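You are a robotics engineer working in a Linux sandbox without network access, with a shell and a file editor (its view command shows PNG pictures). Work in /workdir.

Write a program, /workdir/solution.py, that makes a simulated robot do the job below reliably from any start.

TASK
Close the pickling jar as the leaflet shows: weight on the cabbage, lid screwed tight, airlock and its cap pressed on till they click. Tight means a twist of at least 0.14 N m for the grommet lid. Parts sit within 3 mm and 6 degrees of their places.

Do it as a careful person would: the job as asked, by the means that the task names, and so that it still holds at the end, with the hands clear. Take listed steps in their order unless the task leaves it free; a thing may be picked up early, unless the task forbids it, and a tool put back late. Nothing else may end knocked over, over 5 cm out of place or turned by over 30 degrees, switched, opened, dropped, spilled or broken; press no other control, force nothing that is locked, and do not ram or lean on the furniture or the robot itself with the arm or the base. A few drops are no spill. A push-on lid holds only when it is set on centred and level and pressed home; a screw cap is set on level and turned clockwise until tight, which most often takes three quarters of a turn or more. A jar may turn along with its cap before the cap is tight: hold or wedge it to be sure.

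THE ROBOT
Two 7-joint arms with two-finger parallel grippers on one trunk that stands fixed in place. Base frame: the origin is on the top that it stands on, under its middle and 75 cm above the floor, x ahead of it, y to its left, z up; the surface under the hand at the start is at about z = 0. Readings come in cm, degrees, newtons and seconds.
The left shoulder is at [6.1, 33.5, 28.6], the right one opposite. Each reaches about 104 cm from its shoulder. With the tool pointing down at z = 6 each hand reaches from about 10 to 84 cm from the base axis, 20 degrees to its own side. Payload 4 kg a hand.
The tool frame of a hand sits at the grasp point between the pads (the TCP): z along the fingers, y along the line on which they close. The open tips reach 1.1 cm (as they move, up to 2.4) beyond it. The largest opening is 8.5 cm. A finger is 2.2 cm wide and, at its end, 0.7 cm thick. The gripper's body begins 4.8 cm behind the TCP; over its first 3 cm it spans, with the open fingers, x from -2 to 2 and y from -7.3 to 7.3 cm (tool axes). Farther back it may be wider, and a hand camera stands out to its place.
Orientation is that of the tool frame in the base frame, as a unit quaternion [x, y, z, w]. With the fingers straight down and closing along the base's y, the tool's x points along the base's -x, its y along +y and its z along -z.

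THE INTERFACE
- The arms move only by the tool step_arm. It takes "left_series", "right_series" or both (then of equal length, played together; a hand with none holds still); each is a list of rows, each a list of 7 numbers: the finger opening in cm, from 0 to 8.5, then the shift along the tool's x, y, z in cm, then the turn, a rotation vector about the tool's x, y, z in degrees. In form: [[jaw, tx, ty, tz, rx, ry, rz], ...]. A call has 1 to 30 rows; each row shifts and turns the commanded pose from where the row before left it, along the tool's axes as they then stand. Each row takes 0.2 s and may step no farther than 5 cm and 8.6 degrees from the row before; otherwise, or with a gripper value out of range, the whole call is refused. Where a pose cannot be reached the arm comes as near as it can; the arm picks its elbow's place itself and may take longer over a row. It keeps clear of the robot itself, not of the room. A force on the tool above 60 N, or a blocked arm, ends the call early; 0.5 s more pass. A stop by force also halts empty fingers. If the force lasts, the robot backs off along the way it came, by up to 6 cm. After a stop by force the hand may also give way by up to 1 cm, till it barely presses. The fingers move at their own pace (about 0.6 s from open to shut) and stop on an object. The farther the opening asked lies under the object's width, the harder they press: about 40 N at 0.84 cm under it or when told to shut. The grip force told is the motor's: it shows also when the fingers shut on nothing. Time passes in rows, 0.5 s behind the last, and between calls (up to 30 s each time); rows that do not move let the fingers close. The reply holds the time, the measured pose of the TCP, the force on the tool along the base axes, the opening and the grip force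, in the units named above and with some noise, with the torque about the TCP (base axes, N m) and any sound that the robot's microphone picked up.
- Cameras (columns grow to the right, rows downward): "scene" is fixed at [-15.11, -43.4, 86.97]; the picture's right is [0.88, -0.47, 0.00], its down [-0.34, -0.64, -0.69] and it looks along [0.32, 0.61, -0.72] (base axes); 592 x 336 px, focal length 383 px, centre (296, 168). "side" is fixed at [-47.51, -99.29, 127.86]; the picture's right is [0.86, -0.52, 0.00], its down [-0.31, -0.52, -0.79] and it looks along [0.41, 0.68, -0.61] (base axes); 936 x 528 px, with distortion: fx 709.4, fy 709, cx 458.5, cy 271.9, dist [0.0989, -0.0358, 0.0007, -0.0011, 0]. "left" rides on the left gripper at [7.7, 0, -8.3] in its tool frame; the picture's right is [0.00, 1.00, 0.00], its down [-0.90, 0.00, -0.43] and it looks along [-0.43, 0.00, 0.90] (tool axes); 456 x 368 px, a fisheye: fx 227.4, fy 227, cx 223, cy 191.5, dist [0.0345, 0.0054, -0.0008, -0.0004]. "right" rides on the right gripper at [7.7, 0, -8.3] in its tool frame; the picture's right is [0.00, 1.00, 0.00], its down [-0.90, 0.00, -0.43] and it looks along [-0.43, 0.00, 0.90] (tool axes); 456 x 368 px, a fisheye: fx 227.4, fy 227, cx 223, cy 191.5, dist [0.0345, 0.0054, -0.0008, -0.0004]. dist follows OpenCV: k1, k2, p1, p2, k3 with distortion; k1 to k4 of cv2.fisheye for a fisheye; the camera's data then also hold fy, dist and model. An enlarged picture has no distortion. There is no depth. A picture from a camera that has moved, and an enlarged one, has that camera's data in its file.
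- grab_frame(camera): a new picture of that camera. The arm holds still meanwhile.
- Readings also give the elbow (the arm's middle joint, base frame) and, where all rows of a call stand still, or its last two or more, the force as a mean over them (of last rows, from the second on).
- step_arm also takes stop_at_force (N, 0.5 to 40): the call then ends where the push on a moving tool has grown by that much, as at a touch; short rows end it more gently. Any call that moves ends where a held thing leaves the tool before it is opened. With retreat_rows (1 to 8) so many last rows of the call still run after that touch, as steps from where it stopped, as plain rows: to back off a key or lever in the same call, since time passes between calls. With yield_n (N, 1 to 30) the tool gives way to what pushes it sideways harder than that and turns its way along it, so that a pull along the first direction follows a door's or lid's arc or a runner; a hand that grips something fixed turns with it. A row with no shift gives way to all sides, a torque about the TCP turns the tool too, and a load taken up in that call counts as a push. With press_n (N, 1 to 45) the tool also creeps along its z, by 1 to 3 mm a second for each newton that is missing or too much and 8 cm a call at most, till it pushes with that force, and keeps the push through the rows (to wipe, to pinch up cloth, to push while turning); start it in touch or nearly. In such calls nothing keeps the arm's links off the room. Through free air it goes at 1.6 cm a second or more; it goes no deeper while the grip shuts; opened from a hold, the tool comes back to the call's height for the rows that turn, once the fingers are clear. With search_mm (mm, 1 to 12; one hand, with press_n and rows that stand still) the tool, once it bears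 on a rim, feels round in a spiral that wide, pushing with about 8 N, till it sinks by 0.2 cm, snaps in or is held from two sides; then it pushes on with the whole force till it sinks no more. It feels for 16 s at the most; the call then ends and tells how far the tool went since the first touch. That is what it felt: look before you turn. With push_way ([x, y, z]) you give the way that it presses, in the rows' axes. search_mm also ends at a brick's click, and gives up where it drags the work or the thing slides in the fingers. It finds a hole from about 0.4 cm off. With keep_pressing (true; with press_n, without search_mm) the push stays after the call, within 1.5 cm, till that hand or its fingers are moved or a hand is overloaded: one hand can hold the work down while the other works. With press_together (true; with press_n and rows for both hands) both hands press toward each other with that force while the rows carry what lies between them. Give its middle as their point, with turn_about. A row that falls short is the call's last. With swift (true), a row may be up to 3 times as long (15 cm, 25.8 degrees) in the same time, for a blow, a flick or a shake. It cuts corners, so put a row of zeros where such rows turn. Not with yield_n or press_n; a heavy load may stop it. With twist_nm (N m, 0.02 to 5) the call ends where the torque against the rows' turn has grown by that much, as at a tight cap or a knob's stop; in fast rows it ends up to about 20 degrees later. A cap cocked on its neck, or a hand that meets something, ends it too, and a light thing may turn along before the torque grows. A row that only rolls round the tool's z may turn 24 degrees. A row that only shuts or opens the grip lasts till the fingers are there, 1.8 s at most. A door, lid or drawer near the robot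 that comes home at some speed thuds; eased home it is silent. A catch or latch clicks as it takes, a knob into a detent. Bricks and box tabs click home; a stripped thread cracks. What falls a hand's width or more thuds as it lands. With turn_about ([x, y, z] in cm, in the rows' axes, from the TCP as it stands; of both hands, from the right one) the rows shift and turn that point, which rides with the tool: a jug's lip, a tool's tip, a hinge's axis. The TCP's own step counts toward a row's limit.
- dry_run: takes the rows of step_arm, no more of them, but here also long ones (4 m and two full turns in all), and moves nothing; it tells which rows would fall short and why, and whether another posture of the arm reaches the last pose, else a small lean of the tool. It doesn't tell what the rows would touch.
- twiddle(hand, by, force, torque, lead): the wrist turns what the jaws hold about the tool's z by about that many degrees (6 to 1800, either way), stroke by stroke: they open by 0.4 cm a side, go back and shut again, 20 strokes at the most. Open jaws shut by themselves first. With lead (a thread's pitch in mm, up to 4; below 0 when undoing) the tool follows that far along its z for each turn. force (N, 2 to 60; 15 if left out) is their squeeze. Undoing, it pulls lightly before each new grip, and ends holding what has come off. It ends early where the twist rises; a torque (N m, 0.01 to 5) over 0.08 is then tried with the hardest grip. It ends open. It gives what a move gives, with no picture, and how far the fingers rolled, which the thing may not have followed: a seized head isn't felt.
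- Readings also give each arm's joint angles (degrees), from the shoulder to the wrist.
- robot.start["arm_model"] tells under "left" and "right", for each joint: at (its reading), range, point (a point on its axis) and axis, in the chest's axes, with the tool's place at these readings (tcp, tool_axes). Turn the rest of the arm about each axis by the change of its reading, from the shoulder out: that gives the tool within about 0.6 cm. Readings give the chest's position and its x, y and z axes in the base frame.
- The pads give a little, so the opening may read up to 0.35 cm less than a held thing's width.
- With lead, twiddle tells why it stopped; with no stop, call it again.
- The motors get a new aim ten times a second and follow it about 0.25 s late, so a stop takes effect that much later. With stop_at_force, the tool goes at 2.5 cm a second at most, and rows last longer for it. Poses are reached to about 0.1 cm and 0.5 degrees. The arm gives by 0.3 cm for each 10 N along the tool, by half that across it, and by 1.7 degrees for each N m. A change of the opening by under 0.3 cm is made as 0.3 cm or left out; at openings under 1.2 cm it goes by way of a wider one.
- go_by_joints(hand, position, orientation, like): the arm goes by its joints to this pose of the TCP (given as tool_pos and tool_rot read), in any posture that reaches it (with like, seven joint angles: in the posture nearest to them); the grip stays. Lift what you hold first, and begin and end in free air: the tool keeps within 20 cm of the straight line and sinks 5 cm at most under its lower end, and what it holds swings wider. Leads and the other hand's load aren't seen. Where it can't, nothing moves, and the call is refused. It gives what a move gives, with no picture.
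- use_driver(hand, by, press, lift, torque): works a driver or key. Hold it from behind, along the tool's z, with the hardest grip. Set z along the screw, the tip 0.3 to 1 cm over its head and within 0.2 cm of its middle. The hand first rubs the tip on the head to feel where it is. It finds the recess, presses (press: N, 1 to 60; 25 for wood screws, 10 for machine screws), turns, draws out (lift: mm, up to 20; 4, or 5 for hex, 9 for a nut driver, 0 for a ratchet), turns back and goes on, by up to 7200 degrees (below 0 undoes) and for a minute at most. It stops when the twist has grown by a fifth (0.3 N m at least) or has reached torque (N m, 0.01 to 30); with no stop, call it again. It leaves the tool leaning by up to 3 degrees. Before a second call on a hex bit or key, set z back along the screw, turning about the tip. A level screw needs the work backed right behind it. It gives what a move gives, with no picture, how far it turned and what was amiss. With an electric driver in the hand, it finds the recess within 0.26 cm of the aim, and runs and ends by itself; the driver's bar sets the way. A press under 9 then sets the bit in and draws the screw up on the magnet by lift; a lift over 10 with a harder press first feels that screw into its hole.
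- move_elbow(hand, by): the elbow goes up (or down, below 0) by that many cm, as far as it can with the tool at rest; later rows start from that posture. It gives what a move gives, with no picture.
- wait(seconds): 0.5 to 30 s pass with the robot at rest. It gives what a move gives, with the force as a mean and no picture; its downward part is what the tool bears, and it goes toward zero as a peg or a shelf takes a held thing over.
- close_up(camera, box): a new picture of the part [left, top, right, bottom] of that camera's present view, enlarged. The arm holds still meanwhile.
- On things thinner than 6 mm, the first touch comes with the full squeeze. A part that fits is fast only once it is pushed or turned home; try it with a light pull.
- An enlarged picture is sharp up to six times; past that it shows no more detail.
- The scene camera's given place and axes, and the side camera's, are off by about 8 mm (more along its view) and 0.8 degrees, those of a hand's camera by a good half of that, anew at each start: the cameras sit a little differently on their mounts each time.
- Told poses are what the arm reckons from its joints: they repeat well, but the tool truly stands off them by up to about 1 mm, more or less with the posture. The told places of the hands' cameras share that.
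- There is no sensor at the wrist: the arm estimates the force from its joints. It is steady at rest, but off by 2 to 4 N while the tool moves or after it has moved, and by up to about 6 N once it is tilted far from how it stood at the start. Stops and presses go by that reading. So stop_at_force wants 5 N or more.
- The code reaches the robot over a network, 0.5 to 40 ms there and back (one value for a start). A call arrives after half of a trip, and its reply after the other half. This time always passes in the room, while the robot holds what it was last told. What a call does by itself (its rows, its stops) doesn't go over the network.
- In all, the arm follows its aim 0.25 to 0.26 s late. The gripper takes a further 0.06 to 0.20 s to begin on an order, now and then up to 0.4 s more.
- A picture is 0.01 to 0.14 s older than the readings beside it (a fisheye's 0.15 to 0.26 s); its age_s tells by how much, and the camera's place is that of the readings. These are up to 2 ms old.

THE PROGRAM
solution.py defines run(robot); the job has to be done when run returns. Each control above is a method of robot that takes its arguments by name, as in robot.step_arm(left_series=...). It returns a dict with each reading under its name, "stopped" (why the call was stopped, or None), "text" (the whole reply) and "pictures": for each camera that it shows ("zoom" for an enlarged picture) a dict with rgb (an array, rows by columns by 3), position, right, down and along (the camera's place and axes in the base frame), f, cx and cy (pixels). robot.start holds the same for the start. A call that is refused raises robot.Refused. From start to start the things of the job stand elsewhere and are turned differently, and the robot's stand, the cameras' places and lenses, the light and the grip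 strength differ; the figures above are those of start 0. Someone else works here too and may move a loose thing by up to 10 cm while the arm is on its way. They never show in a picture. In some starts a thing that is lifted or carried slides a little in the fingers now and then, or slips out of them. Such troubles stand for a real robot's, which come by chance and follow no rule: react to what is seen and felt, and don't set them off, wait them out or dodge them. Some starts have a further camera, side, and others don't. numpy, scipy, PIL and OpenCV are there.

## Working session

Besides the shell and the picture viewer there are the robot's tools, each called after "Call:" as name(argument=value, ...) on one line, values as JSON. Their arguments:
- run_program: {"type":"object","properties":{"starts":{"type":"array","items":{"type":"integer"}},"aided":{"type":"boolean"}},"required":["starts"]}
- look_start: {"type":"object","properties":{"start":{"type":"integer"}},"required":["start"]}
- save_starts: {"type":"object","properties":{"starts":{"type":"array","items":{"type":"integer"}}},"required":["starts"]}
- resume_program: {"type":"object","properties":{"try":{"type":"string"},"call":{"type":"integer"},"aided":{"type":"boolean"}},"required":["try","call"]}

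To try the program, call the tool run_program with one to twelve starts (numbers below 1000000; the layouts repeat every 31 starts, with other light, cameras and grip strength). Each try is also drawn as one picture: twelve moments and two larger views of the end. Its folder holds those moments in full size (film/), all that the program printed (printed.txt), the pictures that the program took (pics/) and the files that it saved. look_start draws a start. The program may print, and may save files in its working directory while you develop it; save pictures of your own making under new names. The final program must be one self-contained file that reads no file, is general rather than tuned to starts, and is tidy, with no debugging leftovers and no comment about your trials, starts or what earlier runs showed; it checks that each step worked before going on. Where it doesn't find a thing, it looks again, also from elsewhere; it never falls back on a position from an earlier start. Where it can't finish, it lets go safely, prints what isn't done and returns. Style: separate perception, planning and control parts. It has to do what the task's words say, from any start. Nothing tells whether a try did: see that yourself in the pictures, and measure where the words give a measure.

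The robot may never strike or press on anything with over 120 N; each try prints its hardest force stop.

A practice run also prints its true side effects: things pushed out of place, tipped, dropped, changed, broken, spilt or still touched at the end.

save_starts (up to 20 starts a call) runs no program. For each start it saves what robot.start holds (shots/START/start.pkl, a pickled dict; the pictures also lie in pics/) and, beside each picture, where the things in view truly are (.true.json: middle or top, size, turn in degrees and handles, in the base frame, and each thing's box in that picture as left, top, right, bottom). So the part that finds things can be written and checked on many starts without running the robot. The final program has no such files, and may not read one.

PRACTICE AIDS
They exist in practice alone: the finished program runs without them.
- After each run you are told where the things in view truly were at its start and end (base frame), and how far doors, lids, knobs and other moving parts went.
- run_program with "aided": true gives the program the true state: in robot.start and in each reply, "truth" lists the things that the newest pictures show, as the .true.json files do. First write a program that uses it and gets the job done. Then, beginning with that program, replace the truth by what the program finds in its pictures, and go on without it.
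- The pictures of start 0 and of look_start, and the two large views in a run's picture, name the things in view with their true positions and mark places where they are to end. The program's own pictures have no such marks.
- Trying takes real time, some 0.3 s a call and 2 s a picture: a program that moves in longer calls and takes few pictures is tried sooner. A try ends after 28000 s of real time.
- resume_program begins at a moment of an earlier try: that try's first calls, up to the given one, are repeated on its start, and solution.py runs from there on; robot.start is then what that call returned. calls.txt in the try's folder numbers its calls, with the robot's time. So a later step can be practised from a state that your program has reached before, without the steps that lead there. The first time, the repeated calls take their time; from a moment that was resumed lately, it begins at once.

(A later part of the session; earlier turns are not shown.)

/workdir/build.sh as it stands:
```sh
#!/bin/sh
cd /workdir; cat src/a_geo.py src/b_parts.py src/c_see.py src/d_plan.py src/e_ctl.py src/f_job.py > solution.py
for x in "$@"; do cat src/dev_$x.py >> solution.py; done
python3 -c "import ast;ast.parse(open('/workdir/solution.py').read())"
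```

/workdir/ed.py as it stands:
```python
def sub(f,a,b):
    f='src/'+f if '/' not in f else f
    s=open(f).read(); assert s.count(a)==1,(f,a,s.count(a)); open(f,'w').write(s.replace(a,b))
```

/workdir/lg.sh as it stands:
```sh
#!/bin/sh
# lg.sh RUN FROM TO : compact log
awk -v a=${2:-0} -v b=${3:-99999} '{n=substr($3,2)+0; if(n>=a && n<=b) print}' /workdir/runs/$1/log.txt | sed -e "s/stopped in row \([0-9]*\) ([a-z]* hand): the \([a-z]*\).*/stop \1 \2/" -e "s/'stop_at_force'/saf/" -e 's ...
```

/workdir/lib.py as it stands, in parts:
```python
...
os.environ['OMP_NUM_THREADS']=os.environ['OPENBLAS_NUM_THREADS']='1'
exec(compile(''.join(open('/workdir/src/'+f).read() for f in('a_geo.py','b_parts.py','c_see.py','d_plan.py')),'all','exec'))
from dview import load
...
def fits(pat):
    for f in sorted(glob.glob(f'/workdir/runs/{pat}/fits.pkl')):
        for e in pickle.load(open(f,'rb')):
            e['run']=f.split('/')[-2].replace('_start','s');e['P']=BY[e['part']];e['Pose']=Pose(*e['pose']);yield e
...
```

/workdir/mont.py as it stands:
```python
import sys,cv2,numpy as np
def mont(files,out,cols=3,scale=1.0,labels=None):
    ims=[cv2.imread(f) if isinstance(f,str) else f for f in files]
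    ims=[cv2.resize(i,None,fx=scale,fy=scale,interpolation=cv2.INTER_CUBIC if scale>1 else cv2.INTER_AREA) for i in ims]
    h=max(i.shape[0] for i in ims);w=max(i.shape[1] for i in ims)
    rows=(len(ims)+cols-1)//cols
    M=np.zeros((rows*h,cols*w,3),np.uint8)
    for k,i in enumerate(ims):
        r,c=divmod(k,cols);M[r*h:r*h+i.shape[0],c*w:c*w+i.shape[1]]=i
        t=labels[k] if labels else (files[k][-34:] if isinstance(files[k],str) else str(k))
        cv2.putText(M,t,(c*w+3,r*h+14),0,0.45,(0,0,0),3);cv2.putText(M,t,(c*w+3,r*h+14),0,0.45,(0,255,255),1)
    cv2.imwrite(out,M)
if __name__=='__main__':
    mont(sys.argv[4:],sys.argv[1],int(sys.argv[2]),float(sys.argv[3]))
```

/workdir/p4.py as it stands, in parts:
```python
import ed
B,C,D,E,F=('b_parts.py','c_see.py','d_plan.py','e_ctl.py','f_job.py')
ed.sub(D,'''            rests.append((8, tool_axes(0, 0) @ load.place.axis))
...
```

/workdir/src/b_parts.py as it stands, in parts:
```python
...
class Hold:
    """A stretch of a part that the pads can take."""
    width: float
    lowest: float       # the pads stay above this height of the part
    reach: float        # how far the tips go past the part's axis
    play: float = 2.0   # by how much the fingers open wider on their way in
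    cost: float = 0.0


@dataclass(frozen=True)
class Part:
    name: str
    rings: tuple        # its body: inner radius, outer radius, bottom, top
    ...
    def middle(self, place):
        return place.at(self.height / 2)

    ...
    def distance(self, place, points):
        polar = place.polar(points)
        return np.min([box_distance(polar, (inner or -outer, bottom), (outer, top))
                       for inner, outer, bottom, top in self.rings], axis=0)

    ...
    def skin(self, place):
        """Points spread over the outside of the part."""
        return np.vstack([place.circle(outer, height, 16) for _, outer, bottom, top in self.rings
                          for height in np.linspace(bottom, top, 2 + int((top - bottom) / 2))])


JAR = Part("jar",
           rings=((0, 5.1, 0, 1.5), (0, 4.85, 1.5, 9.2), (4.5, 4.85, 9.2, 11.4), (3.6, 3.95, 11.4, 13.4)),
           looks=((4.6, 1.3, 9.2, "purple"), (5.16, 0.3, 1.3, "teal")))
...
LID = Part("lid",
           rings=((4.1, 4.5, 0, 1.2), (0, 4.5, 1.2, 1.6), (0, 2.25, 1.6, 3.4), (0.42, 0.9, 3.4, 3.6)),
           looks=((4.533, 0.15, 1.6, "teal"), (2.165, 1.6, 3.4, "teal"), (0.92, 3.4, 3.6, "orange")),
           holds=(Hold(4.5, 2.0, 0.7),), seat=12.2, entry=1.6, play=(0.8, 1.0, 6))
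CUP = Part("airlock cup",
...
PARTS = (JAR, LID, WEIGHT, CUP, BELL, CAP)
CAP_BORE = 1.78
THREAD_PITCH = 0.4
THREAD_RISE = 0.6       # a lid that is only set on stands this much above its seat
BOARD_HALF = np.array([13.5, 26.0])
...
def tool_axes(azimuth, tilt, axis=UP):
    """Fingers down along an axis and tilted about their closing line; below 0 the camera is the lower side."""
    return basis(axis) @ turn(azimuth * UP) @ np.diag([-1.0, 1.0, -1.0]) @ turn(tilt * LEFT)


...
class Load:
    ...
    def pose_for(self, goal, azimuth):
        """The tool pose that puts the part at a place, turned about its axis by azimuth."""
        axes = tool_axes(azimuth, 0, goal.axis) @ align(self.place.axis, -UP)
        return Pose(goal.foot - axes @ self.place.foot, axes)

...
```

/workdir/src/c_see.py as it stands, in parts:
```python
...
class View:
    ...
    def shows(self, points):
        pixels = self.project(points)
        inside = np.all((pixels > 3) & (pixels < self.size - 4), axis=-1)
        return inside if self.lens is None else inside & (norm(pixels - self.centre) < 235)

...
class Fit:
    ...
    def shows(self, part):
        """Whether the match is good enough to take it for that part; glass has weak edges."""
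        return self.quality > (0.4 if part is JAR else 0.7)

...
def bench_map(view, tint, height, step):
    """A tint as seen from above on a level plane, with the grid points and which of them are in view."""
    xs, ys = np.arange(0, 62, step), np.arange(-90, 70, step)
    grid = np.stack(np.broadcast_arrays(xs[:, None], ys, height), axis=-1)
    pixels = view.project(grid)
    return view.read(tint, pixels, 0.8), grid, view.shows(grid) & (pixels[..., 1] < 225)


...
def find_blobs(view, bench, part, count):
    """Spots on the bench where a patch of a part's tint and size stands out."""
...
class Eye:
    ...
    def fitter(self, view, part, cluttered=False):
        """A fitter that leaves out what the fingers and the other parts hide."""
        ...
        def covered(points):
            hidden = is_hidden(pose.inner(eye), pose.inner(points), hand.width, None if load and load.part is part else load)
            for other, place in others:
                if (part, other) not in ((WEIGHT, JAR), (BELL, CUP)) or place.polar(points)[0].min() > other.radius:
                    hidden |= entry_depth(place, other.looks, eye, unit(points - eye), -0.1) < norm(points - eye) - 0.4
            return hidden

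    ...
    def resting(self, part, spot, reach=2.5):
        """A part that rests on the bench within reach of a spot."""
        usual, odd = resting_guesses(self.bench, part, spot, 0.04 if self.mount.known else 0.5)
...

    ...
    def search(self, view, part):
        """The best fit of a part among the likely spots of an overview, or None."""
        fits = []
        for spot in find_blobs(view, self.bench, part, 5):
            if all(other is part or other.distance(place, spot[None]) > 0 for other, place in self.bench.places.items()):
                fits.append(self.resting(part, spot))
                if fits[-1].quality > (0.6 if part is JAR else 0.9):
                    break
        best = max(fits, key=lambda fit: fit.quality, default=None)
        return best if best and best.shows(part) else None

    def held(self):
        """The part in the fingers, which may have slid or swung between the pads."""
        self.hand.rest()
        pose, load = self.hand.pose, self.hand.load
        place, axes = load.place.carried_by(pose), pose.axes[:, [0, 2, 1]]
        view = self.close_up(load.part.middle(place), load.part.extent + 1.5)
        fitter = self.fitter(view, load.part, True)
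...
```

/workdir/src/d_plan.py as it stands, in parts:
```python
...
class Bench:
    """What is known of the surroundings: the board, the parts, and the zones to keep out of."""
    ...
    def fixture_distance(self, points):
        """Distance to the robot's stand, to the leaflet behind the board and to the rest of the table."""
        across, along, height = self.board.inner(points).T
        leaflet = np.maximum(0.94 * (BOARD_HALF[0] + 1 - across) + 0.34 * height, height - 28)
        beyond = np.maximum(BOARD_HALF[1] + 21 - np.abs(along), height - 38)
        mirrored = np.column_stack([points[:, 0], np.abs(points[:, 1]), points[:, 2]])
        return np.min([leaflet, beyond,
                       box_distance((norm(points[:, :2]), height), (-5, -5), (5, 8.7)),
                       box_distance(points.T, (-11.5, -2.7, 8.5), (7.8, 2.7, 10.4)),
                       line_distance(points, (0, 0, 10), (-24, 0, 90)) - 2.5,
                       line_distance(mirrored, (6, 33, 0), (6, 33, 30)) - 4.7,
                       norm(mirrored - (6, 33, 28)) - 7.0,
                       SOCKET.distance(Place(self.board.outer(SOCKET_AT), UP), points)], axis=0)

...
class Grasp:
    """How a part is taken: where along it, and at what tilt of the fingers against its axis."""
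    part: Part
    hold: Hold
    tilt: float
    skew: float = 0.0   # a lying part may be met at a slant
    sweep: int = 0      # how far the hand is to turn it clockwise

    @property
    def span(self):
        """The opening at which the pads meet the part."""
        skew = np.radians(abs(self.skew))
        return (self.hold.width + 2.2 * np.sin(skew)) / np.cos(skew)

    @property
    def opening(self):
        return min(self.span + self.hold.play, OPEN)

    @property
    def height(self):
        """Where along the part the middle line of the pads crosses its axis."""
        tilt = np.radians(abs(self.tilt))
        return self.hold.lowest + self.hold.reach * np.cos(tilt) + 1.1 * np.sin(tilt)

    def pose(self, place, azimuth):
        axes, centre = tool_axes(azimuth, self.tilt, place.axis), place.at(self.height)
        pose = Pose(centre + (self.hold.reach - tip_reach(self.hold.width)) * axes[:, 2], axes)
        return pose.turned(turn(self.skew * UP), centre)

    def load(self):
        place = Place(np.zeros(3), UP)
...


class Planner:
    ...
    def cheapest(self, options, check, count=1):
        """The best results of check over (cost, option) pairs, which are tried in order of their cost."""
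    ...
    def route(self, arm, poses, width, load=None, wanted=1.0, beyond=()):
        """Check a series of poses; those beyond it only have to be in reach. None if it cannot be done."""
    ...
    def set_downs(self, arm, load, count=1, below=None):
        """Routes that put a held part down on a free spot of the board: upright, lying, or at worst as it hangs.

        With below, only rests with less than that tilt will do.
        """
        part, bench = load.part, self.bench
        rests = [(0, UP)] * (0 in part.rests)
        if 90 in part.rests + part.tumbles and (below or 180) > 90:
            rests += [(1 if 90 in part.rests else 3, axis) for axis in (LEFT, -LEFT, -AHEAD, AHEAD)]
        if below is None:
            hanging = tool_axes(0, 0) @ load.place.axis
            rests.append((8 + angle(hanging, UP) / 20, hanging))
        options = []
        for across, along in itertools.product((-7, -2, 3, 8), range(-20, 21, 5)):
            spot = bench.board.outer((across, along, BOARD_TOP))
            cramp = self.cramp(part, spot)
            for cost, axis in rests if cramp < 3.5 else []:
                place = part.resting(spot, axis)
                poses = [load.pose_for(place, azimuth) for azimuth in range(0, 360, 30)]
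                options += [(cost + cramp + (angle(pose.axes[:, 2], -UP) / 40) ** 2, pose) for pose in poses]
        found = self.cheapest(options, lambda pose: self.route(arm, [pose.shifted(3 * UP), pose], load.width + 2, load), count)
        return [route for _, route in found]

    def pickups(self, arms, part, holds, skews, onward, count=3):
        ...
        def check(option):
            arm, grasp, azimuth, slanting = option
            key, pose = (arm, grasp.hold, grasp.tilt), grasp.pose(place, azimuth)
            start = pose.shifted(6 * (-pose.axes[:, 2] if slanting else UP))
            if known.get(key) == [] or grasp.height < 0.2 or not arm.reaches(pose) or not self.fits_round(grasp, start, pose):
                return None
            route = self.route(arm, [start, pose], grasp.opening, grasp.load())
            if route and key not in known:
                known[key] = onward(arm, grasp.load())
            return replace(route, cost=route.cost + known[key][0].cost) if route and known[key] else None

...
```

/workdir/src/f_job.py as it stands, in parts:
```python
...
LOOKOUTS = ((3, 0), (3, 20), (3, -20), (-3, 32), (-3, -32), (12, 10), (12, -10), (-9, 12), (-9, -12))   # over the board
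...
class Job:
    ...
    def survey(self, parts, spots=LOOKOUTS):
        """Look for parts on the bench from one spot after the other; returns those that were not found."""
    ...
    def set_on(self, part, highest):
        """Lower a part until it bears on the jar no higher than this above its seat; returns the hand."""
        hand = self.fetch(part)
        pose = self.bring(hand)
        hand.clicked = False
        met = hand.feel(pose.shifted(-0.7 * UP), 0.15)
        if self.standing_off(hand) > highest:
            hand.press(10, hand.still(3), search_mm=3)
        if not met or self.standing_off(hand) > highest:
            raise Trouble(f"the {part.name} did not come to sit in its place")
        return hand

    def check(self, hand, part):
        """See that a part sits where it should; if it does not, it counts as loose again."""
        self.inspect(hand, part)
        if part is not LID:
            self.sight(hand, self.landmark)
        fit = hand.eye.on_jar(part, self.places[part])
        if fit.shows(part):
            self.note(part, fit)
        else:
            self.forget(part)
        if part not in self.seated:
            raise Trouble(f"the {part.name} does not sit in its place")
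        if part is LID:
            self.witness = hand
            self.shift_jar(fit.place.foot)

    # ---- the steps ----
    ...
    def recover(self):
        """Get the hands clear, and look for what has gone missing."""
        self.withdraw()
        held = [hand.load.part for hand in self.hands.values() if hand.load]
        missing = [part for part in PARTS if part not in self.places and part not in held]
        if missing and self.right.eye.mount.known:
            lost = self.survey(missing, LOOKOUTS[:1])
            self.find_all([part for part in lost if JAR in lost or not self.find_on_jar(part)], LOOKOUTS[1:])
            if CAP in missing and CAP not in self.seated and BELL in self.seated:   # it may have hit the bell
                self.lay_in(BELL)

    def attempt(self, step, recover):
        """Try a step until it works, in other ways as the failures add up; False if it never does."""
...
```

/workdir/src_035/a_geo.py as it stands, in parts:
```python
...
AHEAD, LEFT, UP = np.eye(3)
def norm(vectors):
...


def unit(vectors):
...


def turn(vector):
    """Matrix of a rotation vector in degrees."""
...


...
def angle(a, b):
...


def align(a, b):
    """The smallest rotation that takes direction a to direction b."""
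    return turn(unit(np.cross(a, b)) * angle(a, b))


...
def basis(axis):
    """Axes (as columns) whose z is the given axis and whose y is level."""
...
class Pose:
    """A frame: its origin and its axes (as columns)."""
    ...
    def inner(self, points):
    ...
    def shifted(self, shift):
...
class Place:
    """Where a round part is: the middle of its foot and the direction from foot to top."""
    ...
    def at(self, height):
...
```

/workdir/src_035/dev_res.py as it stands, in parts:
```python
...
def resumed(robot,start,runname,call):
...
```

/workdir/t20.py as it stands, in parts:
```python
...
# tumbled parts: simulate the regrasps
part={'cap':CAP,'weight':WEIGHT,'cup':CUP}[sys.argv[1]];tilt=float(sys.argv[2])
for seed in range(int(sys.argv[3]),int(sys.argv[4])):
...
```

```bash
cd /workdir; grep -h "let go lid" runs/03*/log.txt runs/04*/log.txt | awk '{$1=$2=$3="";print}' | tr '\n' ';' | cut -c1-1500; echo; grep -H "search_mm" runs/0[2-4]*/log.txt | sed -e 's/  */ /g' | cut -c1-230; ./lg.sh 041_start78 198 204 200;./lg.sh 041_start78 228 250 200; python3 mont.py v/m.png 4 0.7 runs/041_start78/fit190* runs/041_start78/fit198* runs/041_start78/fit201* runs/041_start78/fit202*
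```

```text
   let go lid off 0.53 [-0.03 0.01] tilt 0.2;   let go lid off 0.51 [-0.07 0.03] tilt 0.2;   let go lid off 0.52 [-0. -0.06] tilt 0.3;   let go lid off 0.58 [ 0.04 -0.05] tilt 0.3;   let go lid off 0.53 [-0.03 -0.06] tilt 0.3;   let go lid off 0.59 [-0.13 0.06] tilt 0.2;   let go lid off 0.57 [ 0.07 -0.02] tilt 0.2;   let go lid off 0.57 [-0.05 -0. ] tilt 0.2;   let go lid off 0.55 [-0.07 -0.04] tilt 0.2;   let go lid off 0.54 [-0.04 0.04] tilt 0.3;   let go lid off 0.55 [-0.06 -0.09] tilt 0.1;   let go lid off 0.54 [-0.03 0.02] tilt 0.3;   let go lid off 0.55 [ 0.02 -0.01] tilt 0.1;   let go lid off 0.51 [ 0.08 -0.02] tilt 0.2;

runs/023_start47/log.txt: 372.6 417 #218 step 3 {'press_n': 10, 'search_mm': 3} [21.26, -9.45, 22.7] F [-3.3, 1.9, 11.0] T -0.3 w 3.43 ['the right tool went since the first touch: [-0.01, 0.13, -0.18]']
runs/023_start47/log.txt: 408.0 478 #236 step 3 {'press_n': 10, 'search_mm': 3} [21.0, -10.54, 22.22] F [-4.6, 5.3, 10.1] T 0.01 w 3.4 ['the right tool went since the first touch: [-0.08, 0.01, -0.07]']
runs/023_start47/log.txt: 440.8 533 #251 step 3 {'press_n': 10, 'search_mm': 3} [20.94, -10.62, 22.16] F [-5.3, -1.2, 12.6] T -0.39 w 3.4 ['the right tool went since the first touch: [-0.39, 0.25, -0.51]']
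runs/023_start47/log.txt: 473.8 591 #266 step 3 {'press_n': 10, 'search_mm': 3} [20.9, -10.58, 22.12] F [-2.9, 1.2, 10.2] T -0.36 w 3.4 ['the right tool went since the first touch: [-0.45, 0.23, -0.51]']
runs/023_start47/log.txt: 506.4 644 #281 step 3 {'press_n': 10, 'search_mm': 3} [21.24, -10.78, 22.36] F [-5.7, 4.0, 10.1] T 0.01 w 3.4 ['the right tool went since the first touch: [-0.17, 0.1, -0.24]']
runs/023_start47/log.txt: 531.2 687 #301 step 3 {'press_n': 10, 'search_mm': 3} [21.24, -11.14, 19.96] F [-3.3, 0.4, 3.8] T -0.47 w 3.4 ['the right tool went since the first touch: [0.22, -0.27, -2.52]', 'stopped in row 3 (right h
runs/023_start8/log.txt: 344.9 398 #213 step 3 {'press_n': 10, 'search_mm': 3} [22.49, -3.49, 20.49] F [-0.8, -3.5, 1.3] T -0.16 w 3.36 ['the right tool went since the first touch: [-0.22, 0.38, -2.21]', 'stopped in row 3 (right h
runs/026_start12/log.txt: 531.5 686 #312 step 3 {'press_n': 10, 'search_mm': 3} [22.05, -2.61, 25.03] F [-0.5, -0.3, 1.1] T 0.18 w 4.28 ['the right tool went since the first touch: [0.07, -0.18, -0.72]', 'stopped in row 3 (right h
runs/026_start15/log.txt: 313.2 411 #203 step 3 {'press_n': 10, 'search_mm': 3} [27.62, 6.0, 20.15] F [1.3, -0.3, 1.5] T -0.28 w 3.36 ['the right tool went since the first touch: [0.01, 0.09, -2.26]', 'stopped in row 3 (right hand
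runs/026_start3/log.txt: 348.1 477 #203 step 3 {'press_n': 10, 'search_mm': 3} [23.05, 0.34, 21.57] F [-0.9, 6.5, 12.3] T -0.06 w 3.35 ['the right tool went since the first touch: [0.08, -0.12, -0.01]']
runs/026_start47/log.txt: 665.2 793 #366 step 3 {'press_n': 10, 'search_mm': 3} [22.66, -11.63, 25.37] F [-2.1, -5.2, 11.4] T -0.23 w 4.25 ['the right tool went since the first touch: [0.04, 0.15, 0.02]']
runs/035_start72/log.txt: 407.3 626 #226 step 3 {'press_n': 10, 'search_mm': 3} [27.34, -24.16, 20.38] F [6.5, -0.9, 11.9] T -0.13 w 3.34 ['the right tool went since the first touch: [-0.13, 0.01, 0.02]']
runs/035_start74/log.txt: 599.2 892 #334 step 3 {'press_n': 10, 'search_mm': 3} [22.52, -2.94, 26.27] F [0.8, -0.4, 8.6] T -0.02 w 4.16 ['the right tool went since the first touch: [-0.01, 0.32, 0.01]']
runs/035_start74/log.txt: 631.6 955 #350 step 3 {'press_n': 10, 'search_mm': 3} [22.73, -3.48, 26.26] F [0.3, 0.7, 8.2] T 0.02 w 4.16 ['the right tool went since the first touch: [0.33, -0.04, 0.02]']
runs/035_start74/log.txt: 707.9 1063 #392 step 3 {'press_n': 10, 'search_mm': 3} [21.72, -2.43, 26.04] F [1.3, 0.4, 6.7] T 0.03 w 4.29 ['the right tool went since the first touch: [-0.26, 0.1, -0.01]']
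runs/035_start74/log.txt: 743.0 1121 #408 step 3 {'press_n': 10, 'search_mm': 3} [22.19, -2.74, 25.99] F [0.2, -1.8, 9.3] T 0.06 w 4.29 ['the right tool went since the first touch: [-0.03, 0.18, -0.01]']
runs/035_start74/log.txt: 815.7 1219 #449 step 3 {'press_n': 10, 'search_mm': 3} [22.13, -2.64, 25.89] F [-2.2, -3.6, 7.9] T -0.07 w 4.29 ['the right tool went since the first touch: [0.16, 0.18, -0.01]']
runs/035_start74/log.txt: 848.8 1278 #465 step 3 {'press_n': 10, 'search_mm': 3} [21.99, -2.59, 25.87] F [0.9, -0.7, 9.9] T -0.08 w 4.29 ['the right tool went since the first touch: [0.01, 0.18, 0.0]']
runs/035_start74/log.txt: 928.9 1383 #506 step 3 {'press_n': 10, 'search_mm': 3} [21.41, -2.63, 26.25] F [-0.1, 1.2, 8.5] T 0.1 w 4.24 ['the right tool went since the first touch: [-0.21, 0.14, 0.02]']
runs/035_start74/log.txt: 962.5 1444 #522 step 3 {'press_n': 10, 'search_mm': 3} [21.39, -2.94, 26.06] F [1.1, 0.9, 7.7] T 0.13 w 4.16 ['the right tool went since the first touch: [-0.21, -0.1, -0.15]']
runs/035_start74/log.txt:1036.5 1560 #563 step 3 {'press_n': 10, 'search_mm': 3} [21.89, -2.61, 25.94] F [1.3, 1.1, 7.9] T -0.02 w 4.16 ['the right tool went since the first touch: [0.04, -0.22, -0.01]']
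runs/035_start74/log.txt:1070.8 1627 #579 step 3 {'press_n': 10, 'search_mm': 3} [22.16, -2.47, 25.91] F [0.1, 1.6, 10.7] T -0.03 w 4.16 ['the right tool went since the first touch: [-0.06, 0.11, -0.05]']
runs/035_start75/log.txt: 332.3 496 #210 step 3 {'press_n': 10, 'search_mm': 3} [22.8, -3.6, 21.04] F [-2.0, -0.7, 4.0] T 0.1 w 3.34 ['the right tool went since the first touch: [0.01, -0.01, -2.22]', 'stopped in row 3 (right hand
runs/041_start78/log.txt: 360.9 386 #206 step 3 {'press_n': 10, 'search_mm': 3} [22.01, -11.52, 19.0] F [2.1, -7.6, 8.4] T 0.06 w 4.43 ['the right tool went since the first touch: [-0.04, 0.08, 0.02]']
runs/041_start80/log.txt: 513.7 658 #314 step 3 {'press_n': 10, 'search_mm': 3} [22.57, 1.12, 19.83] F [1.0, -0.2, 2.6] T -0.19 w 3.4 ['the right tool went since the first touch: [0.02, 0.02, -2.23]', 'stopped in row 3 (right hand
 337.6 335 #198 fit held lid q0.99 s0.80 [ 22.04 -11.63 15.89] t0.5 err [-0.06 0.09 -0.01] true tilt 1 offjar [0. 0.] r [54, 3, 1, 125, 0, 53, -133]
 338.4 336 #199 move err [ 0.04 -0.04 0.02]
 339.4 339 #201 fit held lid q0.99 s0.80 [ 22.06 -11.7 16.44] t0.1 err [-0.04 0.1 -0.06] true tilt 0 offjar [ 0. -0.1] r [53, 2, 1, 124, 0, 54, -133]
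 339.4 340 #202 fit see jar q0.86 s0.66 [ 22.03 -11.65 1.14] t0.1 err [-0.07 0.03 0.04] true tilt 0 r [53, 2, 1, 124, 0, 54, -133]
 340.7 341 #203 move err [-0.03 0.03 -0.02]
 342.8 345 #204 step 16 {saf: 6.0} [22.05, -11.58, 18.98] F [-0.5, 1.7, -0.1] T 0.2 w 4.43 ['stop 8 force
 403.9 438 #228 move err [ 0. -0.03 0.02]
 404.9 440 #229 move err [ 0.02 -0.01 0.04]
 406.0 443 #231 fit held lid q0.99 s0.83 [12.44 -8.09 7.1 ] t0.6 err [0.03 0.01 0. ] true tilt 0 r [78, 15, -4, 135, 11, 33, 59]
 410.9 451 #234 move err [-0.04 0.04 0.03]
 411.9 453 #236 fit see jar q0.90 s0.55 [ 21.62 -11.95 1.11] t0.2 err [ 0.03 -0.07 0.01] true tilt 0 r [77, -1, -11, 126, -2, 59, -26]
 413.9 457 #237 move err [ 0.08 -0.12 -0.05]
 414.6 458 #238 move err [-0.05 0.07 -0.04]
 415.6 460 #240 fit held lid q1.00 s0.82 [ 21.58 -11.86 16.04] t0.1 err [-0.03 -0.06 -0.06] true tilt 0 offjar [0. 0.1] r [65, 5, 12, 122, 0, 57, 7]
 416.4 461 #241 move err [-0.03 -0.04 0.02]
 417.4 463 #243 fit held lid q1.00 s0.84 [ 21.54 -12. 16.4 ] t0.5 err [-0.04 0. 0. ] true tilt 0 offjar [ 0. -0.1] r [64, 5, 12, 122, -1, 58, 8]
 417.4 464 #244 fit see jar q0.95 s0.69 [ 21.59 -11.86 1.11] t0.2 err [0.01 0.05 0.01] true tilt 0 r [64, 5, 12, 122, -1, 58, 8]
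 418.4 465 #245 move err [0.03 0.02 0.1 ]
 421.0 470 #246 step 17 {saf: 6.0} [21.74, -11.81, 18.47] F [-2.1, -3.2, -2.3] T 0.38 w 4.43 ['stop 10 force
 422.3 472 #247 step 9 {saf: 6.0} [21.74, -11.81, 18.47] F [-1.3, -1.8, -0.3] T 0.37 w 4.43 ['stop 4 force
 422.3 472 #247 let go lid off 0.55 [ 0.02 -0.01] tilt 0.1
```

View /workdir/v/m.png

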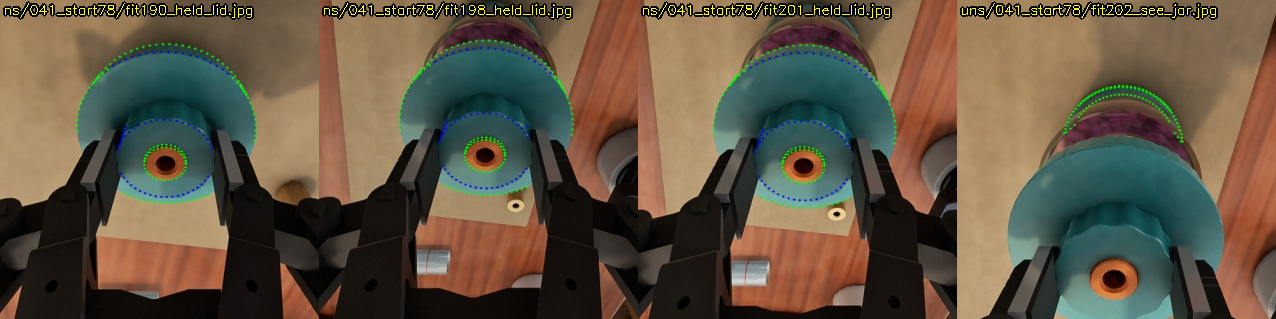

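```bash
cd /workdir; python3 - <<'E'
from lib import *
for e in fits('041_start80'):
    if e['n'] in (454,406,398):
        b=Pose(*e['board']);p=Place(*e['fit'][:2]);B=Bench(b)
        print(e['n'],b.origin,b.inner(e['P'].middle(p)),B.fixture_distance(e['P'].middle(p)[None]),e['all'],{k:v[0] for k,v in e['places'].items()})
E
ls runs/041_start80/pics | grep -v json | awk -F_ '$1>=0' | tr '\n' ' ' | cut -c1-300; python3 mont.py v/m.png 4 0.7 runs/041_start80/fit385* runs/041_start80/fit398* runs/041_start80/fit454* runs/041_start80/fit459*
```

```text
398 [25.5  3.   0. ] [ -2.3  -22.82   2.15] [16.52] {'pickling jar': ([22.0, 2.1, 7.8], 0), 'pickle weight': ([22.0, 2.1, 12.1], 0), 'float bell': ([23.9, -21.6, 2.1], 88), 'grommet lid': ([22.0, 2.1, 15.1], 0), 'airlock cup': ([22.0, 2.1, 18.7], 0), 'vent cap': ([23.8, -24.9, 1.6], 17)} {'vent cap': array([ 22.51, -21.56,   1.1 ]), 'weight': array([22.04,  2.07, 10.33]), 'jar': array([22.04,  2.07,  1.13]), 'lid': array([22.04,  2.07, 13.32]), 'airlock cup': array([22.04,  2.  , 14.33]), 'float bell': array([ 18.86, -19.56,   2.01])}
406 [25.5  3.   0. ] [-10.46  -1.84   2.15] [9.64] {'pickling jar': ([22.0, 2.1, 7.8], 0), 'pickle weight': ([22.0, 2.1, 12.1], 0), 'float bell': ([23.9, -21.6, 2.1], 88), 'grommet lid': ([22.0, 2.1, 15.1], 0), 'airlock cup': ([22.0, 2.1, 18.7], 0), 'vent cap': ([23.8, -24.9, 1.6], 17)} {'vent cap': array([ 22.51, -21.56,   1.1 ]), 'weight': array([22.04,  2.07, 10.33]), 'jar': array([22.04,  2.07,  1.13]), 'lid': array([22.04,  2.07, 13.32]), 'airlock cup': array([22.04,  2.  , 14.33])}
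454 [25.5  3.   0. ] [16.29  3.11  2.15] [-0.96] {'pickling jar': ([22.0, 2.1, 7.8], 0), 'pickle weight': ([22.0, 2.1, 12.1], 0), 'float bell': ([23.9, -21.6, 2.1], 88), 'grommet lid': ([22.0, 2.1, 15.1], 0), 'airlock cup': ([22.0, 2.1, 18.7], 0), 'vent cap': ([23.8, -24.9, 1.6], 17)} {'vent cap': array([ 22.51, -21.56,   1.1 ]), 'weight': array([22.04,  2.07, 10.33]), 'jar': array([22.04,  2.07,  1.13]), 'lid': array([22.04,  2.07, 13.32]), 'airlock cup': array([22.04,  2.  , 14.33])}
000_left.png 000_right.png 000_scene.png 000_side.png 006_right.png 010_right.png 011_zoom.png 012_zoom.png 013_zoom.png 014_zoom.png 015_zoom.png 016_zoom.png 017_zoom.png 018_zoom.png 025_zoom.png 032_zoom.png 040_zoom.png 048_zoom.png 055_zoom.png 060_right.png 061_zoom.png 062_zoom.png 063_zoom.
```

View /workdir/v/m.png

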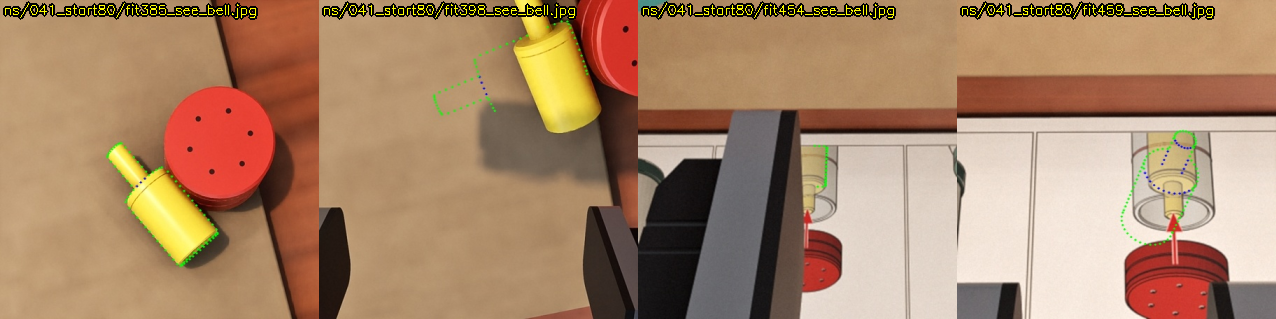

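```bash
cd /workdir; python3 - <<'E'
import ed
ed.sub('c_see.py','''        fits = []
        for spot in find_blobs(view, self.bench, part, 5):
            if all(other is part or other.distance(place, spot[None]) > 0 for other, place in self.bench.places.items()):
                fits.append(self.resting(part, spot))
                if fits[-1].quality > (0.6 if part is JAR else 0.9):
                    break
        best = max(fits, key=lambda fit: fit.quality, default=None)
        return best if best and best.shows(part) else None
''','''        fits = []
        for spot in find_blobs(view, self.bench, part, 5):
            if all(other is part or other.distance(place, spot[None]) > 0 for other, place in self.bench.places.items()):
                fit = self.resting(part, spot)
                if fit.shows(part) and self.in_plain_sight(part, fit):
                    fits.append(fit)
                    if fit.quality > (0.6 if part is JAR else 0.9):
                        break
        return max(fits, key=lambda fit: fit.quality, default=None)

    def in_plain_sight(self, part, fit):
        """Whether a match is neither a drawing on the leaflet nor a mere glimpse."""
        hidden = self.fitter(fit.view, part).covered(part.skin(fit.place))
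        return hidden.mean() < 0.6 and self.bench.fixture_distance(part.middle(fit.place)[None])[0] > -0.3
''')
ed.sub('c_see.py','np.arange(0, 62, step)','np.arange(-8, 62, step)')
ed.sub('d_plan.py','''        mirrored = np.column_stack([points[:, 0], np.abs''','''        for place in self.places.values():
            if abs(self.board.inner(place.foot)[1]) > BOARD_HALF[1] + 9:    # where a part has rolled, there is room
                beyond = np.maximum(beyond, 13 - norm((points - place.foot)[:, :2]))
        mirrored = np.column_stack([points[:, 0], np.abs''')
ed.sub('f_job.py','''        if missing and self.right.eye.mount.known:
            lost = self.survey(missing, LOOKOUTS[:1])
''','''        if missing and self.right.eye.mount.known:
            loose = {part: place for part, place in self.places.items() if part not in (JAR, *self.seated)}
            lost = self.survey([part for part in PARTS if part in missing or part in loose], LOOKOUTS[:1])
            self.places.update((part, loose[part]) for part in lost if part in loose)
            lost = [part for part in lost if part in missing]
''')
ed.sub('f_job.py','search_mm=3)','search_mm=1 + 2 * hand.tries)')
E
cat t2.py | head -40; cat t10.py; grep -n "tries" src/*.py
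```

```text
from lib import *
PL=pickle.load(open('places.pkl','rb'));st=pickle.load(open('shots/0/start.pkl','rb'))
def solve(b,parts=(WEIGHT,LID,CUP,BELL,CAP),easy=8.5):
    arms=[(Arm(st,'right'),0),(Arm(st,'left'),1.5)];P=Planner(b);out=[];ok=True
    for p in(WEIGHT,LID,CUP,BELL,CAP):
        if p in parts:
            t=time.time();r=P.to_the_jar(arms,p);o=p.name[-4:]
            f=lambda r:'%s t%d%s%s c%.1f'%(r[0][1].arm.side[0],r[0][0].tilt,'*' if r[0][0].hold.cost else '','k%d'%r[0][0].skew if r[0][0].skew else '',r[0][1].cost) if r else '-'
            o+=' '+f(r)
            if not r or r[0][1].cost>easy:
                r2=P.into_the_open(arms,p);o+=' OPEN '+f(r2)
                if not r2 or r2[0][1].cost>10:
                    r3=P.rakes(arms,p);o+=' SHOVE '+('%s w%.0f %s c%.1f'%(r3[0][1].arm.side[0],r3[0][0],r3[0][1].poses[2].origin-r3[0][1].poses[1].origin,r3[0][1].cost) if r3 else '-')
                    if not(r or r2 or r3): ok=False;o+=' NONE %s %s'%(p.middle(b.places[p]),b.places[p].axis)
            out.append(o+' %.0fs'%(time.time()-t))
        b.places[p]=b.places[JAR].raised(p.seat)
    return ok,' | '.join(out)
def bench_of(name):
    b=Bench();b.places={p:Place(*PL[name][n]) for p,n in NAMES.items()};b.places[JAR]=Place(np.array([*b.places[JAR].foot[:2],1.1]),UP)
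    b.board=Pose(np.array([*(b.places[JAR].foot[:2]+[3.5,1]),0]),np.eye(3));return b
if __name__=='__main__':
  for name in PL:
    if len(sys.argv)>1 and name.split('s')[1] not in sys.argv[1:]: continue
    print(name,solve(bench_of(name),(CUP,BELL,CAP))[1],flush=True)
from t2 import *
def layout(seed):
    r=np.random.default_rng(seed);b=Bench()
    o=np.array([[25.5,3],[25.5,3],[25.5,-2],[25.5,-2],[25.5,-37],[25.5,-37],[30.2,-31],[30.2,-31],[30,8],[25.6,-10.6]][r.integers(10)])
    b.board=Pose(np.array([*o,0]),np.eye(3));b.places={JAR:Place(np.array([*(o+[-3.5,-1]),1.1]),UP)}
    rng={WEIGHT:((0,10),(-22,18)),LID:((-2,9),(9,21)),CUP:((-13.3,-4),(0,25)),BELL:((-15.5,0),(-22,17)),CAP:((-13.5,-1),(-24.5,8))}
    for p,(xs,ys) in rng.items():
        for _ in range(999):
            c=np.array([r.uniform(*xs),r.uniform(*ys)]);pl=Place(np.array([*(o+c),1.1]),UP)
            if p is CUP: a=heading(r.uniform(0,360));pl=Place(np.array([*(o+c),2.85])-4.4*a,a)
            if p is BELL and c[0]<-13: a=heading(180+r.uniform(-6,6));pl=Place(np.array([o[0]-16.7,o[1]+c[1],1.05])-2.6*a,a)
            S=p.skin(pl)
            if b.clearance(np.column_stack([S,np.zeros(len(S))]),None,False)>.7: break
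        b.places[p]=pl
    return b
if __name__=='__main__':
  for seed in range(int(sys.argv[1]),int(sys.argv[2])):
    b=layout(seed);o=b.board.origin;ok,s=solve(b,(CUP,BELL,CAP));print(seed,o[:2],s,flush=True)
src/dev_drop.py:5:    if s.load and not o and len(rows)>=9 and s.load.part not in _D and s.load.part not in _S['job'].seated and s.tries>=1:
src/e_ctl.py:20:        self.tries = 0          # how often the load has been brought to the jar in this grip
src/e_ctl.py:108:        self.load, self.tries = load, 0
src/f_job.py:218:            if hand.load and hand.tries == 1 and hand is self.witness:   # no detour with a load for a second look
src/f_job.py:296:            if hand.load and hand.load.part is part and hand.tries < 2 and self.planner.deliveries(hand.arm, hand.load):
src/f_job.py:324:        hand.tries += 1
src/f_job.py:360:            hand.press(10, hand.still(3), search_mm=1 + 2 * hand.tries)
```

```bash
cd /workdir; python3 - <<'E'
import ed
ed.sub('b_parts.py','''    cost: float = 0.0


@dataclass(frozen=True)
class Part:''','''    cost: float = 0.0
    beside: float = 0.0     # how far from the axis, where they pinch a wall


@dataclass(frozen=True)
class Part:''')
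ed.sub('b_parts.py','''           holds=(Hold(4.5, 2.0, 0.7),), seat=12.2''','''           tumbles=(171.6, 180), holds=(Hold(4.5, 2.0, 0.7),),
           rough_holds=(Hold(4.5, 2.0, 0.7), *(Hold(0.6, lowest, 1.2, 1.6, beside=beside)
                                               for lowest in (-0.85, 0.9) for beside in (4.25, -4.25))),
           seat=12.2''')
ed.sub('b_parts.py','''THREAD_PITCH = 0.4''','''LID_LEAN = 50           # a lid that is let go at this tilt topples upright
THREAD_PITCH = 0.4''')
ed.sub('d_plan.py','''    def pose(self, place, azimuth):
        axes, centre = tool_axes(azimuth, self.tilt, place.axis), place.at(self.height)
''','''    @property
    def bite(self):
        """How far the pads reach beyond the part's foot, when they come from that end."""
        tilt = np.radians(abs(self.tilt))
        return self.height + 1 / max(abs(np.cos(tilt)) / self.hold.reach, np.sin(tilt) / 1.1)

    def pose(self, place, azimuth):
        axes = tool_axes(azimuth, self.tilt, place.axis)
        centre = place.at(self.height) + self.hold.beside * axes[:, 1]
''')
ed.sub('d_plan.py','grasp.height < 0.2 or','grasp.bite < 0.65 or')
ed.sub('d_plan.py','''        if below is None:
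            hanging''','''        if part is LID:
            rests += [(3, turn(azimuth * UP) @ turn(LID_LEAN * LEFT) @ UP) for azimuth in range(0, 360, 45)]
        if below is None:
            hanging''')
ed.sub('d_plan.py','''                poses = [load.pose_for(place, azimuth) for azimuth in range(0, 360, 30)]
                options += [(cost + cramp + (angle(pose.axes[:, 2], -UP) / 40) ** 2, pose) for pose in poses]
        found = self.cheapest(options, lambda pose: self.route(arm, [pose.shifted(3 * UP), pose], load.width + 2, load), count)
        return''','''                for pose in (load.pose_for(place, azimuth) for azimuth in range(0, 360, 30)):
                    lean = angle(pose.axes[:, 2], -UP)
                    start = pose.shifted(3 * UP if lean < 65 else 1.5 * UP - 7 * pose.axes[:, 2])
                    options += [(cost + cramp + (lean / 40) ** 2, [start, pose])] * bool(lean < 92)
        found = self.cheapest(options, lambda poses: self.route(arm, poses, load.width + 2, load), count)
        return''')
E
sed -i "s/'cup':CUP}/'cup':CUP,'lid':LID}/" t20.py; (timeout 550 python3 t20.py lid 180 0 6 > v/a.txt 2>&1 &  timeout 550 python3 t20.py lid 171.6 6 12 > v/b.txt 2>&1; wait); cat v/a.txt v/b.txt
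```

```text
0 [30  8] [39. 13.]  open r w0.6 l0.9 t180 c13.4 ->130 open r w0.6 l-0.8 t125 c20.2 ->50 JAR r t55 c5.0 24s
1 [ 25.5 -37. ] [ 31. -33.]  open r w0.6 l0.9 t180 c14.7 ->130 open r w0.6 l0.9 t180 c18.0 ->130 open r w0.6 l0.9 t180 c18.0 ->130 open r w0.6 l0.9 t180 c18.0 ->130 FAIL 52s
2 [30  8] [38.  2.]  open r w0.6 l0.9 t180 c12.5 ->130 open r w0.6 l0.9 t180 c15.4 ->130 open r w0.6 l0.9 t180 c15.4 ->130 open r w0.6 l0.9 t180 c15.4 ->130 FAIL 75s
3 [30  8] [37. 11.]  open r w0.6 l0.9 t180 c13.9 ->130 open r w0.6 l0.9 t180 c15.4 ->130 open r w0.6 l0.9 t180 c15.4 ->130 open r w0.6 l0.9 t180 c15.4 ->130 FAIL 101s
4 [ 30.2 -31. ] [ 36. -15.]  open r w0.6 l0.9 t180 c13.4 ->130 open r w0.6 l-0.8 t125 c21.2 ->50 JAR r t35 c3.3 22s
5 [ 30.2 -31. ] [ 36. -23.]  open r w0.6 l0.9 t180 c12.7 ->130 open r w0.6 l-0.8 t125 c17.3 ->50 JAR r t35 c3.3 20s
6 [ 25.5 -37. ] [ 26. -15.]  open r w0.6 l0.9 t180 c16.0 ->130 open r w0.6 l-0.8 t125 c17.0 ->50 JAR r t35 c3.4 22s
7 [ 25.6 -10.6] [ 35. -31.]  open r w0.6 l0.9 t-180 c17.2 ->130 open r w0.6 l0.9 t180 c18.6 ->130 open r w0.6 l0.9 t180 c18.6 ->130 open r w0.6 l0.9 t180 c18.6 ->130 FAIL 66s
8 [ 30.2 -31. ] [ 35. -43.]  open r w0.6 l0.9 t180 c12.7 ->130 open r w0.6 l0.9 t180 c17.3 ->130 open r w0.6 l0.9 t180 c17.3 ->130 open r w0.6 l0.9 t180 c17.3 ->130 FAIL 68s
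9 [ 25.5 -37. ] [ 32. -31.]  open r w0.6 l0.9 t180 c15.3 ->130 open r w0.6 l-0.8 t125 c17.0 ->50 JAR r t35 c3.4 23s
10 [ 30.2 -31. ] [ 28. -16.]  open r w0.6 l0.9 t180 c14.8 ->130 open r w0.6 l0.9 t-180 c18.3 ->130 open r w0.6 l0.9 t-180 c18.3 ->130 open r w0.6 l0.9 t-180 c18.3 ->130 FAIL 74s
11 [25.5  3. ] [34.  4.]  open r w0.6 l0.9 t180 c14.9 ->130 open r w0.6 l0.9 t-180 c16.5 ->130 open r w0.6 l0.9 t-180 c16.5 ->130 open r w0.6 l0.9 t-180 c16.5 ->130 FAIL 67s
```

```bash
cd /workdir; python3 - <<'E'
import ed
ed.sub('a_geo.py','''    return turn(unit(np.cross(a, b)) * angle(a, b))''','''    across = np.cross(a, b)
    return turn((unit(across) if norm(across) > 1e-6 else basis(a)[:, 1]) * angle(a, b))''')
E
(timeout 550 python3 t20.py lid 180 0 6 > v/a.txt 2>&1 &  timeout 550 python3 t20.py lid 171.6 6 12 > v/b.txt 2>&1; wait); cat v/a.txt v/b.txt
```

```text
0 [30  8] [39. 13.]  open l w0.6 l-0.8 t125 c25.0 ->50 JAR r t55 c3.0 24s
1 [ 25.5 -37. ] [ 31. -33.]  open r w0.6 l-0.8 t125 c20.8 ->50 JAR r t27 c3.1 15s
2 [30  8] [38.  2.]  open l w0.6 l-0.8 t125 c25.1 ->50 JAR r t55 c3.0 23s
3 [30  8] [37. 11.]  open l w0.6 l-0.8 t125 c24.9 ->50 JAR r t55 c3.0 27s
4 [ 30.2 -31. ] [ 36. -15.]  open r w0.6 l-0.8 t125 c23.6 ->50 JAR r t35 c3.3 19s
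5 [ 30.2 -31. ] [ 36. -23.]  open r w0.6 l-0.8 t125 c19.7 ->50 JAR r t35 c3.3 18s
6 [ 25.5 -37. ] [ 26. -15.]  open r w0.6 l-0.8 t125 c20.7 ->50 JAR r t35 c3.4 35s
7 [ 25.6 -10.6] [ 35. -31.]  open r w0.6 l-0.8 t125 c27.6 ->125 JAR r t81 c12.2 30s
8 [ 30.2 -31. ] [ 35. -43.]  open r w0.6 l-0.8 t125 c19.7 ->50 JAR r t35 c3.3 19s
9 [ 25.5 -37. ] [ 32. -31.]  open r w0.6 l-0.8 t125 c19.7 ->50 JAR r t35 c3.4 15s
10 [ 30.2 -31. ] [ 28. -16.]  open r w0.6 l0.9 t-180 c25.6 ->180 open r w0.6 l0.9 t180 c25.2 ->180 open r w0.6 l0.9 t180 c26.0 ->180 open r w0.6 l0.9 t180 c26.0 ->180 FAIL 115s
11 [25.5  3. ] [34.  4.]  open r w0.6 l0.9 t180 c27.2 ->180 open r w0.6 l0.9 t180 c26.8 ->180 open r w0.6 l0.9 t180 c26.8 ->180 open r w0.6 l0.9 t180 c26.8 ->180 FAIL 106s
```

```bash
cd /workdir; python3 - <<'E'
import ed
ed.sub('b_parts.py','LID_LEAN = 50 ','LID_LEAN = 55 ')
ed.sub('d_plan.py','turn(LID_LEAN * LEFT) @ UP) for azimuth in range(0, 360, 45)]','turn(LID_LEAN * LEFT) @ UP) for azimuth in range(0, 360, 30)]')
E
(timeout 570 python3 t20.py lid 180 12 22 > v/a.txt 2>&1 &  timeout 570 python3 t20.py lid 171.6 7 16 > v/b.txt 2>&1; wait); cat v/a.txt v/b.txt
```

```text
12 [ 30.2 -31. ] [ 31. -19.]  open r w0.6 l-0.8 t125 c21.7 ->55 JAR r t55 c3.6 31s
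13 [30  8] [35. -2.]  open r w0.6 l-0.8 t125 c18.8 ->55 JAR r t55 c4.8 38s
14 [25.5  3. ] [28. 17.]  open l w0.6 l-0.8 t125 c22.0 ->55 JAR r t55 c4.5 42s
15 [ 25.6 -10.6] [ 28. -26.]  open r w0.6 l-0.8 t125 c20.1 ->55 JAR r t45 c3.5 36s
16 [ 25.5 -37. ] [ 31. -59.]  open r w0.6 l-0.8 t125 c18.1 ->55 JAR r t45 c3.7 24s
17 [ 30.2 -31. ] [ 39. -31.]  open r w0.6 l-0.8 t125 c21.4 ->55 JAR r t45 c3.2 27s
18 [30  8] [37. -7.]  open l w0.6 l-0.8 t125 c22.7 ->55 JAR r t55 c4.8 42s
19 [ 25.5 -37. ] [ 34. -18.]  open r w0.6 l-0.8 t125 c18.4 ->55 JAR r t35 c3.7 27s
20 [30  8] [39. 18.]  open l w0.6 l-0.8 t125 c21.0 ->55 JAR r t55 c3.6 39s
21 [25.5 -2. ] [ 32. -21.]  open r w0.6 l-0.8 t125 c21.1 ->55 JAR r t55 c3.5 45s
7 [ 25.6 -10.6] [ 35. -31.]  open r w0.6 l-0.8 t125 c22.3 ->55 JAR r t-35 c3.7 27s
8 [ 30.2 -31. ] [ 35. -43.]  open r w0.6 l-0.8 t125 c18.0 ->55 JAR r t35 c3.4 23s
9 [ 25.5 -37. ] [ 32. -31.]  open r w0.6 l-0.8 t125 c18.2 ->55 JAR r t45 c3.7 18s
10 [ 30.2 -31. ] [ 28. -16.]  open r w0.6 l0.9 t-180 c25.6 ->180 open r w0.6 l-0.8 t125 c21.8 ->55 JAR r t55 c3.6 74s
11 [25.5  3. ] [34.  4.]  open r w0.6 l0.9 t180 c27.2 ->180 open r w0.6 l-0.8 t125 c21.0 ->55 JAR r t55 c4.8 83s
12 [ 30.2 -31. ] [ 31. -19.]  open r w0.6 l-0.8 t125 c22.2 ->55 JAR r t55 c3.6 30s
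13 [30  8] [35. -2.]  open l w0.6 l-0.8 t125 c21.2 ->55 JAR r t55 c2.9 51s
14 [25.5  3. ] [ 16. -12.]  open l w0.6 l-0.8 t125 c23.1 ->55 JAR r t55 c2.8 35s
15 [ 25.6 -10.6] [ 28. -26.]  open r w0.6 l-0.8 t125 c21.0 ->55 JAR r t45 c3.5 49s
```

```bash
cd /workdir; cat src/dev_x4.py; cat > src/dev_x4.py <<'E'

def _run(robot):
    c=robot.start['clock'];start,name,call=min([(342.1,(93,'041_start93',203)),(192.2,(94,'041_start94',116)),(245.9,(81,'041_start81',143))],key=lambda e:abs(e[0]-c))[1]
    J=resumed(robot.r,start,name,call)
    for h in J.hands.values(): h.load=None;h.jaw=round(h.width,1)
    J.places.pop(LID,None)
    J.recover()
    print(J.attempt(J.screw_on,J.recover))
E
./build.sh log res x4; sed -n 200,206p runs/041_start93/calls.txt; sed -n 114,118p runs/041_start94/calls.txt; sed -n 141,145p runs/041_start81/calls.txt
```

```text
def run(robot):
    try:
        J=resumed(robot,74,'035_start74',308);J.forget(CAP);J.clicked.add(CUP)
        J.recover()
        J.attempt(partial(J.click_on,CAP),J.recover);J.leave()
    except Exception:
        import traceback;_log('CRASH',traceback.format_exc())
    _pk.dump(_K,open('fits.pkl','wb'))
200 338.3 s wait
201 338.3 s close_up
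202 339.0 s dry_run
203 342.1 s step_arm
204 343.5 s step_arm
205 344.2 s step_arm
206 349.1 s go_by_joints
114 189.2 s step_arm
115 189.2 s dry_run
116 192.2 s step_arm
117 193.5 s step_arm
118 194.2 s step_arm
141 241.0 s close_up
142 242.5 s dry_run
143 245.9 s step_arm
144 247.2 s step_arm
145 247.9 s step_arm
```

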